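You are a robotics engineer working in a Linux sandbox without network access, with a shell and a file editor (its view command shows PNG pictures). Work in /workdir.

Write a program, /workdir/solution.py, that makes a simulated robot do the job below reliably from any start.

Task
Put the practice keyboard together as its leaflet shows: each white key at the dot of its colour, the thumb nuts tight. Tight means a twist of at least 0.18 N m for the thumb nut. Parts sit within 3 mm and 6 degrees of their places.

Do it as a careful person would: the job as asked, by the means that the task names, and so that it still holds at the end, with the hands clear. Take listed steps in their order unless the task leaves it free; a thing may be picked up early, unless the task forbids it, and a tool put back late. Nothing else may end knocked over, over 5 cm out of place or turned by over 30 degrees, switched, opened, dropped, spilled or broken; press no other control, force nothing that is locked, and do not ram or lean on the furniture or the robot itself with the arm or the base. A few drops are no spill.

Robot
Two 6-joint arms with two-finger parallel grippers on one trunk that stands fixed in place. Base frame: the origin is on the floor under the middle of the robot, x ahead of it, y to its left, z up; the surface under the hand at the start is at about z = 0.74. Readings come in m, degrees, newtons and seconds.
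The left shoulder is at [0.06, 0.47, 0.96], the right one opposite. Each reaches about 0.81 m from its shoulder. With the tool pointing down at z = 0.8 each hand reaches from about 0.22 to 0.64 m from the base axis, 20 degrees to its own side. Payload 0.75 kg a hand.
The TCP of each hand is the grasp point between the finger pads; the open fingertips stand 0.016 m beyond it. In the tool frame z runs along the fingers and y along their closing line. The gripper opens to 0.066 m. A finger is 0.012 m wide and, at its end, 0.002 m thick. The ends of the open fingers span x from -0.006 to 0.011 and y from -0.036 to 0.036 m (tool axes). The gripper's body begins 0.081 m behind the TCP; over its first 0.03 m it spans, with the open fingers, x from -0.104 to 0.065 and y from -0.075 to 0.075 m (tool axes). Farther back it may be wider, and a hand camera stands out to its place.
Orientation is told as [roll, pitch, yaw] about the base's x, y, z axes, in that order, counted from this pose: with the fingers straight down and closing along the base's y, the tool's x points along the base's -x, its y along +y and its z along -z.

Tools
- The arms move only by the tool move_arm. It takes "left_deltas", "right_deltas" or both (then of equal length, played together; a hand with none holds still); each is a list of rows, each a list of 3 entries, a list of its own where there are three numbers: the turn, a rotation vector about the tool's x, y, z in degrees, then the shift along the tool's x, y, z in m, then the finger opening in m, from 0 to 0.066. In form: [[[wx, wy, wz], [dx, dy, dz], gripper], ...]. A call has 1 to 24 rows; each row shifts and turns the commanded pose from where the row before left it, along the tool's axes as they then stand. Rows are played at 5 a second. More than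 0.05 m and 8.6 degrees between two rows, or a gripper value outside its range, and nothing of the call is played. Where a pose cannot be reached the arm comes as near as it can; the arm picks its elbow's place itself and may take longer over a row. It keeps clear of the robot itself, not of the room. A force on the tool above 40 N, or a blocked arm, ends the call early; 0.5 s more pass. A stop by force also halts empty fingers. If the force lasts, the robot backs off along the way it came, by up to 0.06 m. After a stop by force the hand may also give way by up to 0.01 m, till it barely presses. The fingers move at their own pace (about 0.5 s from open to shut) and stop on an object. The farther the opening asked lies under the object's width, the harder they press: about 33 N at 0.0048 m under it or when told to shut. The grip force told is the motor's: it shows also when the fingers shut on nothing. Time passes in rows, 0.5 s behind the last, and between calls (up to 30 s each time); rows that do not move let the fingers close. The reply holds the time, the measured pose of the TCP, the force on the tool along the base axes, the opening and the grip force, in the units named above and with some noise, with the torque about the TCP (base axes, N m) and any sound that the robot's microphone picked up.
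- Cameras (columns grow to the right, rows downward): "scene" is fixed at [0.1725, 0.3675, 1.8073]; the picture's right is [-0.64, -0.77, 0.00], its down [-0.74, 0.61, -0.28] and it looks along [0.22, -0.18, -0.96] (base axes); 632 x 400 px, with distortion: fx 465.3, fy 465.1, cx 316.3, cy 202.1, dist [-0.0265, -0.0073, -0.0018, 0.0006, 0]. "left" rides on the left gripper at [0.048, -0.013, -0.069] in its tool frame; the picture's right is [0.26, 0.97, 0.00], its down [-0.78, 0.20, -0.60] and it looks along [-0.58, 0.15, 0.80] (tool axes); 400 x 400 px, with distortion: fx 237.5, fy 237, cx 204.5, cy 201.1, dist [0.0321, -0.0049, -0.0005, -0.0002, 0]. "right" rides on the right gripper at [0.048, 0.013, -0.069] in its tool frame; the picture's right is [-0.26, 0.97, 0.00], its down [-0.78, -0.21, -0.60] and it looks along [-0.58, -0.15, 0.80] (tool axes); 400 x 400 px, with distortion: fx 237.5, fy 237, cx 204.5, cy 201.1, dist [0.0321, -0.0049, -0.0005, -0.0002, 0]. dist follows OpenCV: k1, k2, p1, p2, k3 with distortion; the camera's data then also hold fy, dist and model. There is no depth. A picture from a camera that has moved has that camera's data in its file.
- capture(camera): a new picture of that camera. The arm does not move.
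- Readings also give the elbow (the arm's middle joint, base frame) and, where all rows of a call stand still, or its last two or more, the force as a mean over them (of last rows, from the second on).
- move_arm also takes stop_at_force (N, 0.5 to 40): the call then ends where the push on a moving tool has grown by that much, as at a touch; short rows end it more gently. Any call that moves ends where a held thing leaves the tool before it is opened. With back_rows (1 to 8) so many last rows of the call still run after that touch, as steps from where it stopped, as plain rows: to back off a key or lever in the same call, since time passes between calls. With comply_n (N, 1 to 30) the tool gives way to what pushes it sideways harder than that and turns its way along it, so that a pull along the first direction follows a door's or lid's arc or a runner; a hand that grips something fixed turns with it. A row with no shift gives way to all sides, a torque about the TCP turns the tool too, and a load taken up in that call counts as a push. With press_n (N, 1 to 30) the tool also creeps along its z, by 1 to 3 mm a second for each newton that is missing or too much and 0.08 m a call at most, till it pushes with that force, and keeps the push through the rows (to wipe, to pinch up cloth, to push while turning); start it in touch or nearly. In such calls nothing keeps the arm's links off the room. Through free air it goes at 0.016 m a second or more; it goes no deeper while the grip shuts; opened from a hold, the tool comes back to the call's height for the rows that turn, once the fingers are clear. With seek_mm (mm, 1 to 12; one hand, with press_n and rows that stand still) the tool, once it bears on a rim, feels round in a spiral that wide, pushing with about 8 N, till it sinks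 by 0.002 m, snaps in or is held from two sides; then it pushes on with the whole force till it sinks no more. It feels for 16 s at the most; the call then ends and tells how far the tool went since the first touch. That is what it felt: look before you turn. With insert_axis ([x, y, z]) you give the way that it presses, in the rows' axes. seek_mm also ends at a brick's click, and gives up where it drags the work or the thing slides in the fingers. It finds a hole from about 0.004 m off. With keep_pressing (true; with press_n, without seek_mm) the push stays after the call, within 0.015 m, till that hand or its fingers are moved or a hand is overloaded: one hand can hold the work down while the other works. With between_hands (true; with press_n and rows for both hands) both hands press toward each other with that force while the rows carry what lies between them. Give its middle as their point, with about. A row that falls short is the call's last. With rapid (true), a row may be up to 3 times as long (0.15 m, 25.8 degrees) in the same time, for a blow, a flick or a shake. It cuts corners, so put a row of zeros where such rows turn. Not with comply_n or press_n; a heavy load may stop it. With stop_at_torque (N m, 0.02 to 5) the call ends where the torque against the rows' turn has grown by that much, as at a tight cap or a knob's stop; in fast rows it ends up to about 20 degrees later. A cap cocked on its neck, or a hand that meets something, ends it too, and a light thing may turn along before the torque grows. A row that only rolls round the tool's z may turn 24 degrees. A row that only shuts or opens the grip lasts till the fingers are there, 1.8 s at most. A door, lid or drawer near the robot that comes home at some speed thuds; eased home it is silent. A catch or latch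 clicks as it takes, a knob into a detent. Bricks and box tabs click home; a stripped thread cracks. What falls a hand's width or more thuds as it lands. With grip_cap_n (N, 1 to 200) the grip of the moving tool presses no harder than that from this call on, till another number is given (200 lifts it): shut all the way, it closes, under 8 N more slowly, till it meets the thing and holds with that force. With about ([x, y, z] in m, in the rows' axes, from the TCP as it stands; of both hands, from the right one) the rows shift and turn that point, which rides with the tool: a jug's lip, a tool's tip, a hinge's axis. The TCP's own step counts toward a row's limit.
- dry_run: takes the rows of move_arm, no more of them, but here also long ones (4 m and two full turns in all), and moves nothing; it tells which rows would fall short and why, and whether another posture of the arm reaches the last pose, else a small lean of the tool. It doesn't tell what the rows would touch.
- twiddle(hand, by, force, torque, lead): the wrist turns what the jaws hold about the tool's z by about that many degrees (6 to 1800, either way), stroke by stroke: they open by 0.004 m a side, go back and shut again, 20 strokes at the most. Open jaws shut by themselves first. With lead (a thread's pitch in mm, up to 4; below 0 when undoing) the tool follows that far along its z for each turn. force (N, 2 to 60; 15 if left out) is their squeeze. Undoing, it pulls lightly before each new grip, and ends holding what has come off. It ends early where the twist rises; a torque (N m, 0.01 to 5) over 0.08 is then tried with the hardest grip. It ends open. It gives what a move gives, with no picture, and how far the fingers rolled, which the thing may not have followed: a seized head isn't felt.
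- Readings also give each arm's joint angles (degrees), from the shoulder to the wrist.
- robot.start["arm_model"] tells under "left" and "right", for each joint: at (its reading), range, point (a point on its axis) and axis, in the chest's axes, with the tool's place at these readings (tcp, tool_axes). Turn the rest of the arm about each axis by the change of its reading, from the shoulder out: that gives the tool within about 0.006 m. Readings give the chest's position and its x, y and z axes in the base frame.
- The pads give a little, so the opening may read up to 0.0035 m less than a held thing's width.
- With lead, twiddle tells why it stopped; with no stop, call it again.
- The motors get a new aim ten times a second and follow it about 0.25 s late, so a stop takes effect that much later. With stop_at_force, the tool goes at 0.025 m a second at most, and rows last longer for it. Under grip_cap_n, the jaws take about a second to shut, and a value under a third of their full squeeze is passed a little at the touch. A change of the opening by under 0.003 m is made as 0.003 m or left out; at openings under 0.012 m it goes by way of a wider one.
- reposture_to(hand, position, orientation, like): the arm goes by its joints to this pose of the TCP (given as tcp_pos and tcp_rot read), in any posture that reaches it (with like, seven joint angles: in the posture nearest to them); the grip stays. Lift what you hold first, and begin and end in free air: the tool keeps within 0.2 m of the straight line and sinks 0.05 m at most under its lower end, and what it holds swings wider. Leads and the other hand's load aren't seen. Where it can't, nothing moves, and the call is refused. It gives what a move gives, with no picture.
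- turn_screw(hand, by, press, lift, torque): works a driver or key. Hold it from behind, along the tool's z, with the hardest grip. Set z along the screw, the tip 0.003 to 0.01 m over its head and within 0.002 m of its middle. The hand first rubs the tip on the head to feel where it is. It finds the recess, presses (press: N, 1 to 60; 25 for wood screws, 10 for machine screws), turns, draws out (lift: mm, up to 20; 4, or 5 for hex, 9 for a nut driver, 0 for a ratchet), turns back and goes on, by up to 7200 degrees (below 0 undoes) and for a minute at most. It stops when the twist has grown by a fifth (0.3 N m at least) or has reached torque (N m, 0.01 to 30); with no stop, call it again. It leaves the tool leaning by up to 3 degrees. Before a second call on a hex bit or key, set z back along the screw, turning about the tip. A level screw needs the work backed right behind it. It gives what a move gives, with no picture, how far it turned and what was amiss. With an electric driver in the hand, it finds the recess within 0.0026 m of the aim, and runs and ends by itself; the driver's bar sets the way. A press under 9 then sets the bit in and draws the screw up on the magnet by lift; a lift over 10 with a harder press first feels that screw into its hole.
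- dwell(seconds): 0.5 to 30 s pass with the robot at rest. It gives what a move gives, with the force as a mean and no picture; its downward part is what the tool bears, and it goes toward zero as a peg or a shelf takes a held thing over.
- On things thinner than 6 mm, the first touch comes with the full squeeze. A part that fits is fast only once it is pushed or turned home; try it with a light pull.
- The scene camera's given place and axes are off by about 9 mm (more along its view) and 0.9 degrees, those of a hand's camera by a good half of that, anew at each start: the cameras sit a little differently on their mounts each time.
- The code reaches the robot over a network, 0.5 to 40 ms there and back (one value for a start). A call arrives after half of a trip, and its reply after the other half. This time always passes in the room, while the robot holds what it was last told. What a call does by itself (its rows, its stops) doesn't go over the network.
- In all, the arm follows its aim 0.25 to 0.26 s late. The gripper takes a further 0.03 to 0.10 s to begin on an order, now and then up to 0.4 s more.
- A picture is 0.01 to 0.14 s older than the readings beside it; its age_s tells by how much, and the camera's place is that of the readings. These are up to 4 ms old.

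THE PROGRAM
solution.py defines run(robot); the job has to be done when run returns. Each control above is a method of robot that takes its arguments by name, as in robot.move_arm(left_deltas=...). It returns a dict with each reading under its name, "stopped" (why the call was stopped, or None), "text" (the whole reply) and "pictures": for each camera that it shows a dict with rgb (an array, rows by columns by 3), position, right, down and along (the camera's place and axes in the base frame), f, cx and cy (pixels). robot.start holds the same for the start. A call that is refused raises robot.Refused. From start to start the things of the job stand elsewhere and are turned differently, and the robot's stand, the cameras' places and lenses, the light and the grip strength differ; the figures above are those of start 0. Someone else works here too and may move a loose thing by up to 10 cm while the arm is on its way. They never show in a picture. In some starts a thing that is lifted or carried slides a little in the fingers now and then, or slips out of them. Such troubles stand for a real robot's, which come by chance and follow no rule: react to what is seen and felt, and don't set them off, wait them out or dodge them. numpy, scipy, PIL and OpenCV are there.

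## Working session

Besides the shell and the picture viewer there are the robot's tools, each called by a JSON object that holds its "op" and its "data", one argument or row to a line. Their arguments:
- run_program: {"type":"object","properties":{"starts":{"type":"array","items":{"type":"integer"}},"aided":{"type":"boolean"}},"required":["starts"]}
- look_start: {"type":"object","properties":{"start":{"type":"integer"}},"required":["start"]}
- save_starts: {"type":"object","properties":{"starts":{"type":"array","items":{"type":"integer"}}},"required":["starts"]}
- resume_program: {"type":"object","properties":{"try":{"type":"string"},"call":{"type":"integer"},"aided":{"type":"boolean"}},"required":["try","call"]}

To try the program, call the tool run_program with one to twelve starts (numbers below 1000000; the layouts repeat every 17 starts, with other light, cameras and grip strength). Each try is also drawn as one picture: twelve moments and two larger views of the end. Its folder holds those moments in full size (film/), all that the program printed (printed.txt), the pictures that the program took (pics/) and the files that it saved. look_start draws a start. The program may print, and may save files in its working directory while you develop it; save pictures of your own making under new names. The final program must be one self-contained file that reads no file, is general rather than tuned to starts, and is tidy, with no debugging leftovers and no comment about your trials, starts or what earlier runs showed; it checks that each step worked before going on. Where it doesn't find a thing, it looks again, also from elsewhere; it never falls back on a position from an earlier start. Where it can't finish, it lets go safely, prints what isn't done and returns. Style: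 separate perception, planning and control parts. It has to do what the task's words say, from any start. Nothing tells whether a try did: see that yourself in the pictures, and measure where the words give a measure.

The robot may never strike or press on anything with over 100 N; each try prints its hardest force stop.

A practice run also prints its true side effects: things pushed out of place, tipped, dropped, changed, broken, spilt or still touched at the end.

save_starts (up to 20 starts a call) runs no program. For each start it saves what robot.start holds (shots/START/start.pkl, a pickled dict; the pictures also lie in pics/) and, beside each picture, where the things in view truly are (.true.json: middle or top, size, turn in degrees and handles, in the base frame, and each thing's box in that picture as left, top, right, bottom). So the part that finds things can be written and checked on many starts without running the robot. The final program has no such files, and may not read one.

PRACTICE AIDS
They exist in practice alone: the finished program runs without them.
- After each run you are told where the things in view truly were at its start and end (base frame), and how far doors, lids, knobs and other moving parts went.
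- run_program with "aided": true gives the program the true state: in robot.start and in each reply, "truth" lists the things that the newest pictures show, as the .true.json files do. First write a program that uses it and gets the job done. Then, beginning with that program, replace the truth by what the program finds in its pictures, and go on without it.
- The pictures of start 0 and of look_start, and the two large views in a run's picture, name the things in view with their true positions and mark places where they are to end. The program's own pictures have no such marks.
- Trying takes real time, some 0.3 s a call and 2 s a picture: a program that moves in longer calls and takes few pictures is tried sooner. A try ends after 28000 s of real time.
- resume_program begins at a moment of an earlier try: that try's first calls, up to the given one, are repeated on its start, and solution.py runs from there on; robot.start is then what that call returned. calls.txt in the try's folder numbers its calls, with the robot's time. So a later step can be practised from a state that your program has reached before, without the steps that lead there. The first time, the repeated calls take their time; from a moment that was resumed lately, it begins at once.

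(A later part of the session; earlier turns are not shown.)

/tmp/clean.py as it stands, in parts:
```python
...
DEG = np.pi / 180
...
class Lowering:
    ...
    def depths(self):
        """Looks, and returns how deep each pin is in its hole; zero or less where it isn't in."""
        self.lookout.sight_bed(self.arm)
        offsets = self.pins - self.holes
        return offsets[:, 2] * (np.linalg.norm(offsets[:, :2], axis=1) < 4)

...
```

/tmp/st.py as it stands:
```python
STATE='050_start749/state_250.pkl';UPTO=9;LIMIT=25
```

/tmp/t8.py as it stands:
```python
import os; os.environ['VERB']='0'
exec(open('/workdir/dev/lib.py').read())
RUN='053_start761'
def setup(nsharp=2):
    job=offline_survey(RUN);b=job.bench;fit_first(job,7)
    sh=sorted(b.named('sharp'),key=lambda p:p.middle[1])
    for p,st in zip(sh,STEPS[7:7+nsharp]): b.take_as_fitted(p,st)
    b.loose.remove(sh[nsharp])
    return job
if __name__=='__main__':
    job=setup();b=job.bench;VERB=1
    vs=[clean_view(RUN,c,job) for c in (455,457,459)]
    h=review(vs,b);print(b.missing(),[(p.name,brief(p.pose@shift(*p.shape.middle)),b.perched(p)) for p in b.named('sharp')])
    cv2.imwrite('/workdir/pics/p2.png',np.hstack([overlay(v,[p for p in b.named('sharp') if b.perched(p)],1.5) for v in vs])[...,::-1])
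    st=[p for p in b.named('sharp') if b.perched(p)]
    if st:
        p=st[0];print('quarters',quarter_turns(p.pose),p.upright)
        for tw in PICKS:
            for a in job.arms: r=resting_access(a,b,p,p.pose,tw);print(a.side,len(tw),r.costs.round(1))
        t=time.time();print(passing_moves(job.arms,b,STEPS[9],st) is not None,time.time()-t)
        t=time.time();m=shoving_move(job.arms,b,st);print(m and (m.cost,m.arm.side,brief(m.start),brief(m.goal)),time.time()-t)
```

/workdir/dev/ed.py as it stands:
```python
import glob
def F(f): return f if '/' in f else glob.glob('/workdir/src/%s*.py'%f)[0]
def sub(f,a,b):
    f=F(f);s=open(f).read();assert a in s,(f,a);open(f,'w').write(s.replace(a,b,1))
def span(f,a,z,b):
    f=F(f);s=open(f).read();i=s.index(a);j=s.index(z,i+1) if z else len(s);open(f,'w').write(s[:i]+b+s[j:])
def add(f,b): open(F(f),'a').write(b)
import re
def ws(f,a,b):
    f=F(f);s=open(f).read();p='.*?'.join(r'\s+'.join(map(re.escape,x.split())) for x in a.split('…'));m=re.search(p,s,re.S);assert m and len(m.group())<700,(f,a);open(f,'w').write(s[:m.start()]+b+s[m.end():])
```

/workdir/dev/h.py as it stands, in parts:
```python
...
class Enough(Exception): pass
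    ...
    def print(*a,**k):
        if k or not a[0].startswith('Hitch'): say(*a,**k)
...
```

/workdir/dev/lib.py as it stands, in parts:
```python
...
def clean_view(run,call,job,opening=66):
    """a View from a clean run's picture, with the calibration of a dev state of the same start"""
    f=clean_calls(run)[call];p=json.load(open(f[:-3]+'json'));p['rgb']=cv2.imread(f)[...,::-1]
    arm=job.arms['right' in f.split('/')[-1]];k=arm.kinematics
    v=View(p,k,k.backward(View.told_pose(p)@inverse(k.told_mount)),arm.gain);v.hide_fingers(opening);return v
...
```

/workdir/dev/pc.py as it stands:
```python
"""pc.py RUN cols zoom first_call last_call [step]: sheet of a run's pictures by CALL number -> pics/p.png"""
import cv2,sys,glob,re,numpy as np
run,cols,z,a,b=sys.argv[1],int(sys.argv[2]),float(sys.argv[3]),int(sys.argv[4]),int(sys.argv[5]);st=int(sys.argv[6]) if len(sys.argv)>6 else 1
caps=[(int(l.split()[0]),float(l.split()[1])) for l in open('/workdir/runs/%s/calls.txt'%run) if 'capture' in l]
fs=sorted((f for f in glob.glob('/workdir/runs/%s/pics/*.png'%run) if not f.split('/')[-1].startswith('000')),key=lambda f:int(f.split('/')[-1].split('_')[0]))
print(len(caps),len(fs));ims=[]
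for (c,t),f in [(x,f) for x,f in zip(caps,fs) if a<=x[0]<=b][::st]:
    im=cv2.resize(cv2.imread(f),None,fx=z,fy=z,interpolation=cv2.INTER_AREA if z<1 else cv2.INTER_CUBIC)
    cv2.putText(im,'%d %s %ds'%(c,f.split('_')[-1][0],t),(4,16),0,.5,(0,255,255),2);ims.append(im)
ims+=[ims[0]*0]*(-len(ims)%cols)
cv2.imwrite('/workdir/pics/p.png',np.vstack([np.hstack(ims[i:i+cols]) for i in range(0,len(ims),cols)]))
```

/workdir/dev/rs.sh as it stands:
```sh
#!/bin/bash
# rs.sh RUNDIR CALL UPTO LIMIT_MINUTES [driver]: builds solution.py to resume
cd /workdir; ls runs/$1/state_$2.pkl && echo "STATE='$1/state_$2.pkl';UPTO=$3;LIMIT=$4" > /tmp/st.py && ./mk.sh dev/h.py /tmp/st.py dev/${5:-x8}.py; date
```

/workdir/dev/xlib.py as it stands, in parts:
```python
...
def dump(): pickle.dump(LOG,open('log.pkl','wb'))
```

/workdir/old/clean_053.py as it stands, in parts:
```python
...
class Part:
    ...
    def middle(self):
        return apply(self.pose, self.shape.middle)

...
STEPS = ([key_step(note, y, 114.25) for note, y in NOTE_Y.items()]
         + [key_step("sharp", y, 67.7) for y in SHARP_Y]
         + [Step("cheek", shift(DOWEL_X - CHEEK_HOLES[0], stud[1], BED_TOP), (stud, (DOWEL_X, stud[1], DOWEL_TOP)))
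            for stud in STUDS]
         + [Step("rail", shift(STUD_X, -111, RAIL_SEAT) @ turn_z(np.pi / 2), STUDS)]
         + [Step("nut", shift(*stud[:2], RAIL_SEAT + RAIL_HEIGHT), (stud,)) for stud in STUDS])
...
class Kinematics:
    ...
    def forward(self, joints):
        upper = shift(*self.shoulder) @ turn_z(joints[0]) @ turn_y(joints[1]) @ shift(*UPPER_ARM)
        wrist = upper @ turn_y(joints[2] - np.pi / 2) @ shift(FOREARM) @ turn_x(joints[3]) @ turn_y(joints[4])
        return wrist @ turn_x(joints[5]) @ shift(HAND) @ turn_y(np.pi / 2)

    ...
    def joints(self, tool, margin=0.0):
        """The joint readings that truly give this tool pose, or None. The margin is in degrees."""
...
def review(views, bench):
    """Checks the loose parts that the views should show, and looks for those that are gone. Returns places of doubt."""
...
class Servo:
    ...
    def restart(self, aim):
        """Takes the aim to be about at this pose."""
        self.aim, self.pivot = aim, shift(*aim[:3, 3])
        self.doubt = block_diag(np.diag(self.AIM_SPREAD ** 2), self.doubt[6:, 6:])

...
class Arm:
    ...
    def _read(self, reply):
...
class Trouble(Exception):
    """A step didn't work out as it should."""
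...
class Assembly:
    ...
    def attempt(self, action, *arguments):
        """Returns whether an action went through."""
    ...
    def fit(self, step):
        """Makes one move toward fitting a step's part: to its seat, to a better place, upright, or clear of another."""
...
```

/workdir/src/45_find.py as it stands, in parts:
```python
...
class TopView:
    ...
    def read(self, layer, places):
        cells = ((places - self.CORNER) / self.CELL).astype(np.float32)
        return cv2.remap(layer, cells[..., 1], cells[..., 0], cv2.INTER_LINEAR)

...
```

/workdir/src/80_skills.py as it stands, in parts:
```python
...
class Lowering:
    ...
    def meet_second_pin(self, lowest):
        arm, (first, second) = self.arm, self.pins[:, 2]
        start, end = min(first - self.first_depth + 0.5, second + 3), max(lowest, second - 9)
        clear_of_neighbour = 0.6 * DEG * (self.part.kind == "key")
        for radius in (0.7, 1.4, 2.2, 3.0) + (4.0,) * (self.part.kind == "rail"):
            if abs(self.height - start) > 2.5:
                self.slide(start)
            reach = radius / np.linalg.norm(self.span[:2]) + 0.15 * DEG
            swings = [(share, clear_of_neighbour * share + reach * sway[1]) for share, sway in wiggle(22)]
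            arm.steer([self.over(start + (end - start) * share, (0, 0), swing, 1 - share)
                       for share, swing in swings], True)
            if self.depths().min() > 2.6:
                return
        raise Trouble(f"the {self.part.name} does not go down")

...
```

```bash
cd /workdir && cat > /tmp/e3.py <<'E'
exec(open('/workdir/dev/ed.py').read())
sub('80','''        clear_of_neighbour = 0.6 * DEG * (self.part.kind == "key")
''','''        clear_of_neighbour = 0.6 * DEG * (self.part.kind == "key")
        # A sharp is top-heavy, and falls over unless both pins are well in.
        deep_enough = 4.5 if self.part.kind == "sharp" else 2.6
''')
sub('80','if self.depths().min() > 2.6:','if self.depths().min() > deep_enough:')
E
python3 /tmp/e3.py; cat src/85_screw.py; cat dev/nuts.py | head -30; tail -30 runs/053_start767/calls.txt | tr '\n' ';'; python3 dev/pc.py 053_start767 4 1.0 1190 1246
```

```text
class Screwing:
    """Runs a thumb nut down its stud stroke by stroke, and tightens it."""

    # Twists in N m: one that a running nut doesn't take, and one that is over 0.18 beyond the doubt of a reading.
    STIFF, TIGHT = 0.12, 0.22
    BACKLASH = 2 * DEG

    def __init__(self, lookout, nut, step):
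        self.lookout, self.bench, self.nut, self.step = lookout, lookout.bench, nut, step
        self.plan = best_stroke(lookout.arms, self.bench, step)
        if not self.plan:
            raise Trouble("no hand can turn the nut")
        self.arm, self.angle, self.running = self.plan.arm, self.plan.first, []
        trace("SCREW", self.arm.side, brief(self.plan.grasp.tool), round(self.plan.first / DEG), round(self.plan.last / DEG))

    @property
    def gap(self):
        """How high the nut was last seen over the rail."""
        return (inverse(self.bench.bed.pose @ self.step.seat) @ self.nut.pose)[2, 3]

    @property
    def turns_left(self):
        """How many more turns the nut needs at least. A leaning hand feels false twists, so the turns are counted."""
        return THREAD_LENGTH / THREAD_PITCH - self.bench.turns[id(self.step)]

    def count(self, angle):
        self.bench.turns[id(self.step)] += angle / (2 * np.pi)

    def at(self, angle, lift=0.0):
        return self.bench.bed.pose @ self.step.seat @ shift(z=self.gap + lift) @ turn_z(angle) @ self.plan.grasp.tool

    def look(self, felt=False):
        """Looks at the nut, and leaves out the ends of the stroke that then turn out to be beyond reach."""
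        self.lookout.sight_nut(self.arm, self.nut, felt)
        angles = [angle for angle in np.linspace(self.plan.first, self.plan.last, 21)
                  if all(self.arm.solve(self.at(angle, lift)) is not None for lift in (0, -0.7))]
        if not angles or angles[0] - angles[-1] < 24 * DEG:
            raise Trouble("the hand does not get round the nut")
        self.plan, self.angle = self.plan._replace(first=angles[0], last=angles[-1]), angles[0]

    def turn(self, to, gripping):
        """Takes the hand round the stud."""
        angles = np.linspace(self.angle, to, int(abs(to - self.angle) / (8.1 * DEG)) + 2)[1:]
        self.angle, self.arm.opening = to, 0 if gripping else self.plan.grasp.width + 14
        if not self.arm.steer([self.at(angle, -0.7 * gripping) for angle in angles], gripping):
            raise Trouble("the hand does not get round the nut")

    def drive(self, by):
        """Turns the nut clockwise. Returns the twist on it: what is read beyond the wrist's own friction there."""
        start = self.angle
        self.turn(max(start - by, self.plan.last), gripping=True)
        if abs(self.arm.width - self.plan.grasp.width) > 4:
            raise Trouble("the fingers have lost the nut")
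        self.count(start - self.angle)
        reading = self.arm.twist / -self.plan.grasp.tool[2, 2]
        friction = [0.05] + [read for angle, read in self.running if abs(angle - self.angle) < 40 * DEG]
        twist = reading - np.median(friction) if self.turns_left < 1 else 0.0
        if twist < self.STIFF and by > 10 * DEG:
            self.running.append((self.angle, reading))
        trace("  turn", round(by / DEG), round(twist, 2), round(reading, 2), round(self.arm.width, 1), self.arm.miss(self.at(self.angle)).round(1))
        return twist

    def stroke(self, stiff):
        """Grips the nut, turns it as far as the arm goes or till it holds, and goes back. Returns the greatest twist.

        Pads that slip round a tight nut catch on its ribs, so a stiff nut is felt in short steps from rib to rib.
        """
        twists, steps_left = [], 8
        while steps_left and self.angle > self.plan.last + 3 * DEG:
            feeling = bool(twists) and (stiff or max(twists) > self.STIFF)
            twists.append(self.drive((4.3 if feeling else 22 if stiff else 37) * DEG))
            steps_left -= feeling
            if feeling and np.linalg.norm(self.arm.miss(self.at(self.angle))[:2]) > 3.5:
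                break
        self.count(-self.BACKLASH)
        self.turn(self.plan.first, gripping=False)
        return max(twists)

    def tighten(self):
        """Returns once the nut is down and has twice held against enough twist."""
        arm, held, idle, twist = self.arm, [], 0.0, 0.0
        arm.opening = self.plan.grasp.width + 14
        self.lookout.send(arm, above(arm.kinematics, self.at(self.angle), 28))
        self.look()
        mark = self.gap
        while len(held) < 2 or self.turns_left > -0.05 or self.gap > 0.7 * THREAD_LENGTH:
            if idle > 3:
                raise Trouble("the nut does not go down tight")
            if not (arm.near(self.at(self.angle), 1.8) or arm.settle(self.at(self.angle), 1.8)):
                raise Trouble("the fingers do not get down to the nut")
            twist = self.stroke(stiff=twist > self.STIFF)
            if twist > self.TIGHT:
                held.append(twist)
            elif twist < self.STIFF:
                held = []
            self.look(felt=True)
            idle += (self.plan.first - self.plan.last) / (2 * np.pi)
            if self.gap < mark - THREAD_PITCH / 3:
                mark, idle = self.gap, 0.0
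            trace("stroke", round(twist, 2), "gap", round(self.gap, 2), round(self.turns_left, 2))
        print(f"A nut holds against {max(held):.2f} N m, and is seen {abs(self.gap):.1f} mm from its place.")
        arm.lift(40)
import glob,re,sys,numpy as np
for d in sorted(sum([glob.glob('/workdir/runs/%s_start*'%r) for r in sys.argv[1:]],[])):
    try: L=open(d+'/trace.txt').read().split('\n')
    except: continue
    S=[];cur=None
    for l in L:
        w=l.split()
        if len(w)<3: continue
        if w[2]=='SCREW':
            cur=dict(side=w[3][0],tilt=re.search(r'\| \S+ (\S+)',l).group(1),rng=int(w[-2])-int(w[-1]),tot=0,st=[],first=None,hitch='',n=w[0]);S.append(cur)
        elif cur and w[2]=='turn': cur['tot']+=min(float(w[3]),cur['rng']-(cur['tot']-cur.get('t0',0)))
        elif cur and w[2]=='stroke':
            cur['t0']=cur['tot'];cur['st'].append((float(w[3]),float(w[5]),cur['tot']))
        elif cur and w[2]=='HITCH' and w[3]=='tighten': cur['hitch']=' '.join(w[4:])[:30];cur=None
    s=int(d.split('start')[-1])
    for c in S:
        st=c['st']
        if not st: print(d[-12:],'L%d'%(s%17),c['side'],c['tilt'],c['rng'],'none',c['hitch']);continue
        run=[t for t,g,a in st[:-3]]
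        print(d[-12:],'L%d'%(s%17),c['side'],c['tilt'],c['rng'],'n',len(st),'turns %.1f'%(c['tot']/360),'gap %.1f>%.1f'%(st[0][1],st[-1][1]),'run %.2f'%(max(run) if run else 0),'end',[t for t,g,a in st[-2:]],c['hitch'])
1217 2336.5 s capture;1218 2340.2 s move_arm;1219 2342.8 s move_arm;1220 2342.8 s capture;1221 2346.5 s move_arm;1222 2349.5 s move_arm;1223 2349.5 s capture;1224 2353.2 s move_arm;1225 2356.2 s move_arm;1226 2356.2 s capture;1227 2358.9 s move_arm;1228 2360.1 s move_arm;1229 2361.2 s move_arm;1230 2362.3 s move_arm;1231 2363.4 s move_arm;1232 2366.4 s move_arm;1233 2366.4 s capture;1234 2369.1 s move_arm;1235 2370.2 s move_arm;1236 2371.3 s move_arm;1237 2372.5 s move_arm;1238 2373.8 s move_arm;1239 2376.7 s move_arm;1240 2376.8 s capture;1241 2379.2 s move_arm;1242 2384.6 s move_arm;1243 2386.9 s move_arm;1244 2390.2 s move_arm;1245 2390.3 s capture;1246 2395.8 s move_arm;347 347
```

View /workdir/pics/p.png

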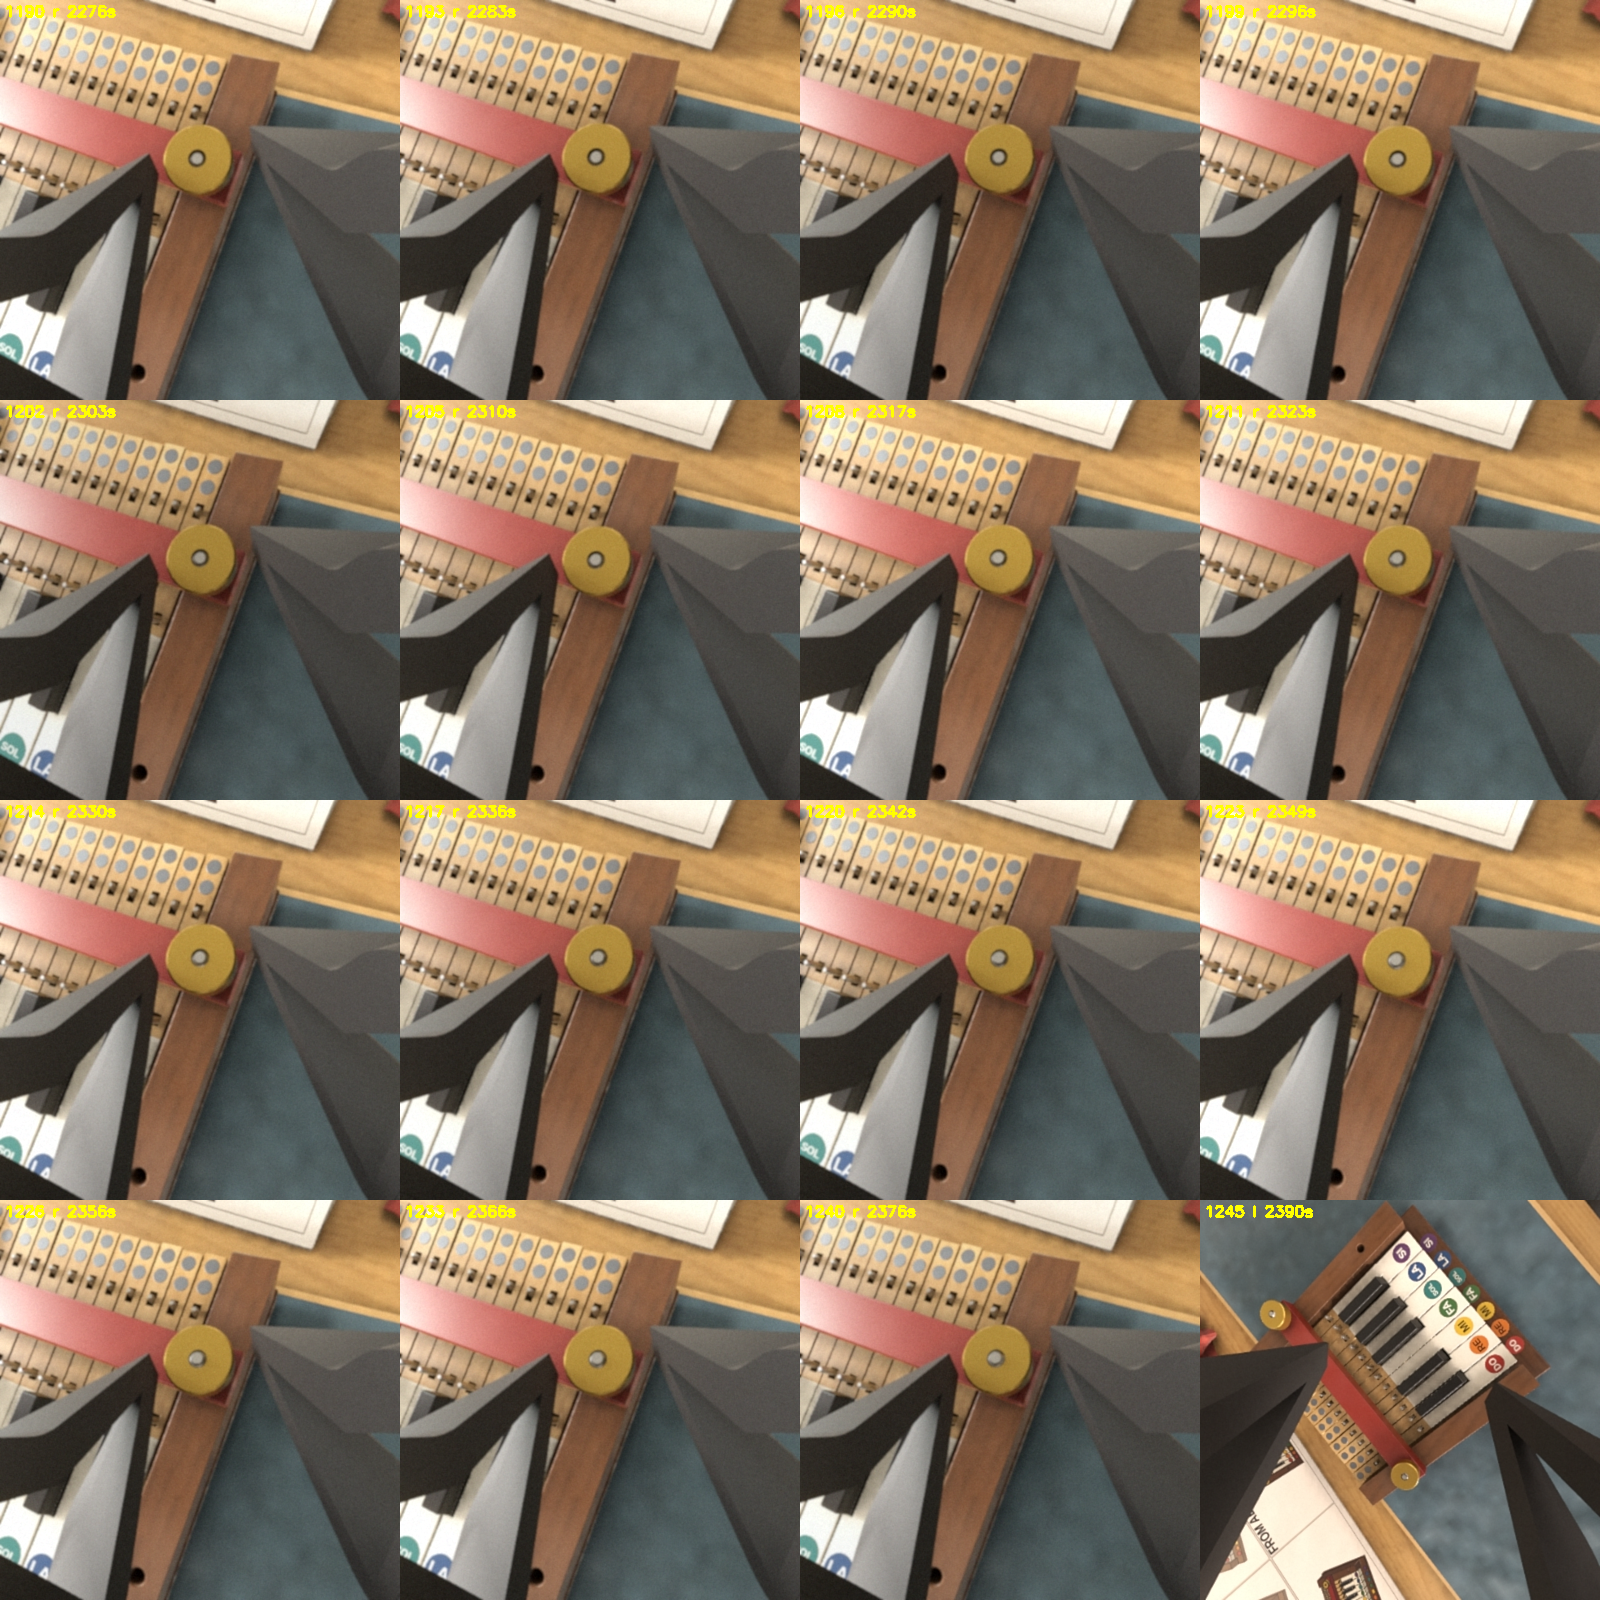

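```bash
cd /workdir && cat > /tmp/t12.py <<'E'
exec(open('/tmp/t8.py').read().split("if __name__")[0])
job=setup();b=job.bench
vs=[clean_view(RUN,c,job) for c in (455,457,459)];review(vs,b)
pickle.dump(dict(arms=[(a.kinematics.__dict__,dict(gain=a.gain)) for a in job.arms],bed=b.bed.pose,mat=b.mat,loose=[(p.name,p.pose) for p in b.loose],fitted=[(p.name,p.pose) for p in b.fitted],tight=0,steps=list(range(9))),open('/workdir/runs/053_start761/state_458.pkl','wb'))
# dry test of the paths through fit()
class F:
    def __getattr__(s,k):
        def f(*a):
            print('  ',k,a[0].part.name,a[0].part.middle.round(),a[0].arm.side)
            if k=='take': raise Trouble('test')
        return f
job.fitter=F()
for i in range(5): print(i,job.attempt(job.fit,STEPS[9]),len(job.failed_takes))
E
python3 /tmp/t12.py; cat > dev/x9.py <<'E'

_load=load_state
def load_state(robot,path):
    now=robot.start
    job=_load(robot,path)
    for a in job.arms:
        a._read(now);a.command=a.joints.copy();a.servo.restart(a.kinematics.forward(a.joints));a.opening=a.last_opening=66
    job.attempt(job.lookout.check_bed);job.attempt(job.check_seats)
    return job
E
sed -n 458p runs/053_start761/calls.txt; dev/rs.sh 053_start761 458 12 14 x9
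```

```text
   take sharp [528.  46. 810.] left
Hitch: test.
0 False 1
   take sharp [528.  46. 810.] left
Hitch: test.
1 False 2
   shove sharp [528.  46. 810.] left
2 True 0
   take sharp [528.  46. 810.] left
Hitch: test.
3 False 1
   take sharp [528.  46. 810.] left
Hitch: test.
4 False 2
458 785.3 s move_arm
runs/053_start761/state_458.pkl
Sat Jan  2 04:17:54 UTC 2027
```

{"op": "resume_program", "data": {
  "try": "053_start761",
  "call": 458
}}

```text
start 761: the program ran to its end; ended at 1091 s after 165 calls; force stops 0; side effects: none; picture: runs/055_start761/film.png
truly, at the start (base frame, m): key bed middle [0.486, 0.07, 0.791], turned -89.0 degrees; do key middle [0.49, 0.397, 0.758], turned -89.0 degrees; re key middle [0.492, 0.268, 0.758], turned -89.0 degrees; mi key middle [0.488, 0.483, 0.758], turned -89.0 degrees; fa key middle [0.493, 0.225, 0.758], turned -89.0 degrees; sol key middle [0.491, 0.354, 0.758], turned -89.0 degrees; la key middle [0.489, 0.44, 0.758], turned -89.0 degrees; si key middle [0.491, 0.311, 0.758], turned -89.0 degrees; sharp key middle [0.512, -0.082, 0.763], turned -89.0 degrees; sharp key middle [0.517, -0.11, 0.763], turned 91.0 degrees; sharp key middle [0.513, -0.16, 0.763], turned -89.0 degrees; sharp key middle [0.514, -0.199, 0.763], turned -89.0 degrees; sharp key middle [0.515, -0.238, 0.763], turned -89.0 degrees; cheek block middle [0.503, -0.286, 0.767], turned -89.0 degrees; cheek block middle [0.504, -0.339, 0.767], turned -89.0 degrees; key stop rail middle [0.28, 0.332, 0.757], turned 107.0 degrees
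truly, at the end (base frame, m): key bed middle [0.486, 0.071, 0.791], turned -89.0 degrees; do key middle [0.495, 0.142, 0.785], turned -89.0 degrees; re key middle [0.495, 0.118, 0.785], turned -90.0 degrees; mi key middle [0.496, 0.095, 0.785], turned -90.0 degrees; fa key middle [0.496, 0.072, 0.785], turned -90.0 degrees; sol key middle [0.496, 0.048, 0.785], turned -90.0 degrees; la key middle [0.497, 0.024, 0.785], turned -89.0 degrees; si key middle [0.498, 0.0, 0.785], turned -89.0 degrees; sharp key middle [0.521, 0.037, 0.79], turned -89.0 degrees; sharp key middle [0.519, 0.063, 0.79], turned -89.0 degrees; sharp key middle [0.521, 0.009, 0.79], turned -89.0 degrees; sharp key middle [0.518, 0.133, 0.79], turned -89.0 degrees; sharp key middle [0.519, 0.104, 0.79], turned -89.0 degrees; cheek block middle [0.503, -0.286, 0.767], turned -89.0 degrees; cheek block middle [0.504, -0.339, 0.767], turned -89.0 degrees; key stop rail middle [0.28, 0.332, 0.757], turned 107.0 degrees
dev stop at cheek
```

```bash
cd /workdir && grep "HITCH\|STEP\|SHOVE\|stray \|seated \[\|!\|CRASH\|END" runs/055_start761/trace.txt | cut -c1-150; python3 dev/final.py /workdir/solution.py && cp solution.py old/clean_056.py && cp -r src old/src_ctx15c; sed -n '/    def fit(self, step)/,/    def tighten(self, step)/p' solution.py
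```

```text
460 788s STEP sharp sharp left False False 3.4 (57.7 10.9 9.0 | 90.0 -0.0 25.0)
480 822s STEP sharp sharp right False False 3.3 (109.1 0.0 23.0 | 180.0 -30.0 180.0)
502 864s STEP sharp sharp left True False 1.3 (87.9 0.0 22.4 | 180.0 -35.0 -0.0)
531 918s seated [[0.77, 0.35]] 0.77 (-0.2 -0.3 -0.2 | 2.1 -0.3 0.1)
531 918s STEP sharp sharp right True False 4.2 (3.9 0.0 22.4 | 180.0 -35.0 -0.0)
558 965s seated [[0.73, 1.12]] 0.73 (0.3 -0.6 0.9 | 1.7 -0.0 0.6)
562 976s STEP sharp sharp left False True -2.9 (88.8 11.5 9.0 | 90.0 0.0 0.0)
593 1038s STEP sharp sharp right True False 2.5 (24.9 0.0 22.4 | 180.0 -35.0 -0.0)
619 1080s seated [[0.74, 0.38]] 0.74 (0.4 -0.0 0.3 | 1.0 -0.1 -0.2)
623 1091s END real 440 cpu 37
3026 lines
    def fit(self, step):
        """Makes one move toward fitting a step's part: to its seat, to a better place, upright, or clear of another."""
        arms, bench, fitter = self.arms, self.bench, self.fitter
        for part in bench.named(step.name):
            if in_seat(part, bench.bed.pose @ step.seat):
                bench.take_as_fitted(part, step)
                return
        self.move, onward = next_moves(arms, bench, step, self.hard_to_take)
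        move, earlier, self.failed_takes = self.move, self.failed_takes, []
        if not move:
            raise Trouble("no hand can get at the next part")
        if not move.grasp.width:
            fitter.shove(move)
            return
        self.failed_takes = earlier + [move.part.middle]
        fitter.take(move)
        self.failed_takes = []
        if onward:
            fitter.hand_over(move, onward)
        if not move.final:
            fitter.put_down(onward or move)
            if move.part.kind == "nut":
                self.lookout.check_place(move.part.middle)
            return
        (fitter.start_nut if step.name == "nut" else fitter.seat)(move, step)
        bench.take_as_fitted(move.part, step)

    def hard_to_take(self, part):
        """Whether the last two tries at taking a part from this place have failed."""
        return sum(np.linalg.norm(place - part.middle) < 15 for place in self.failed_takes) > 1

    def tighten(self, step):
```

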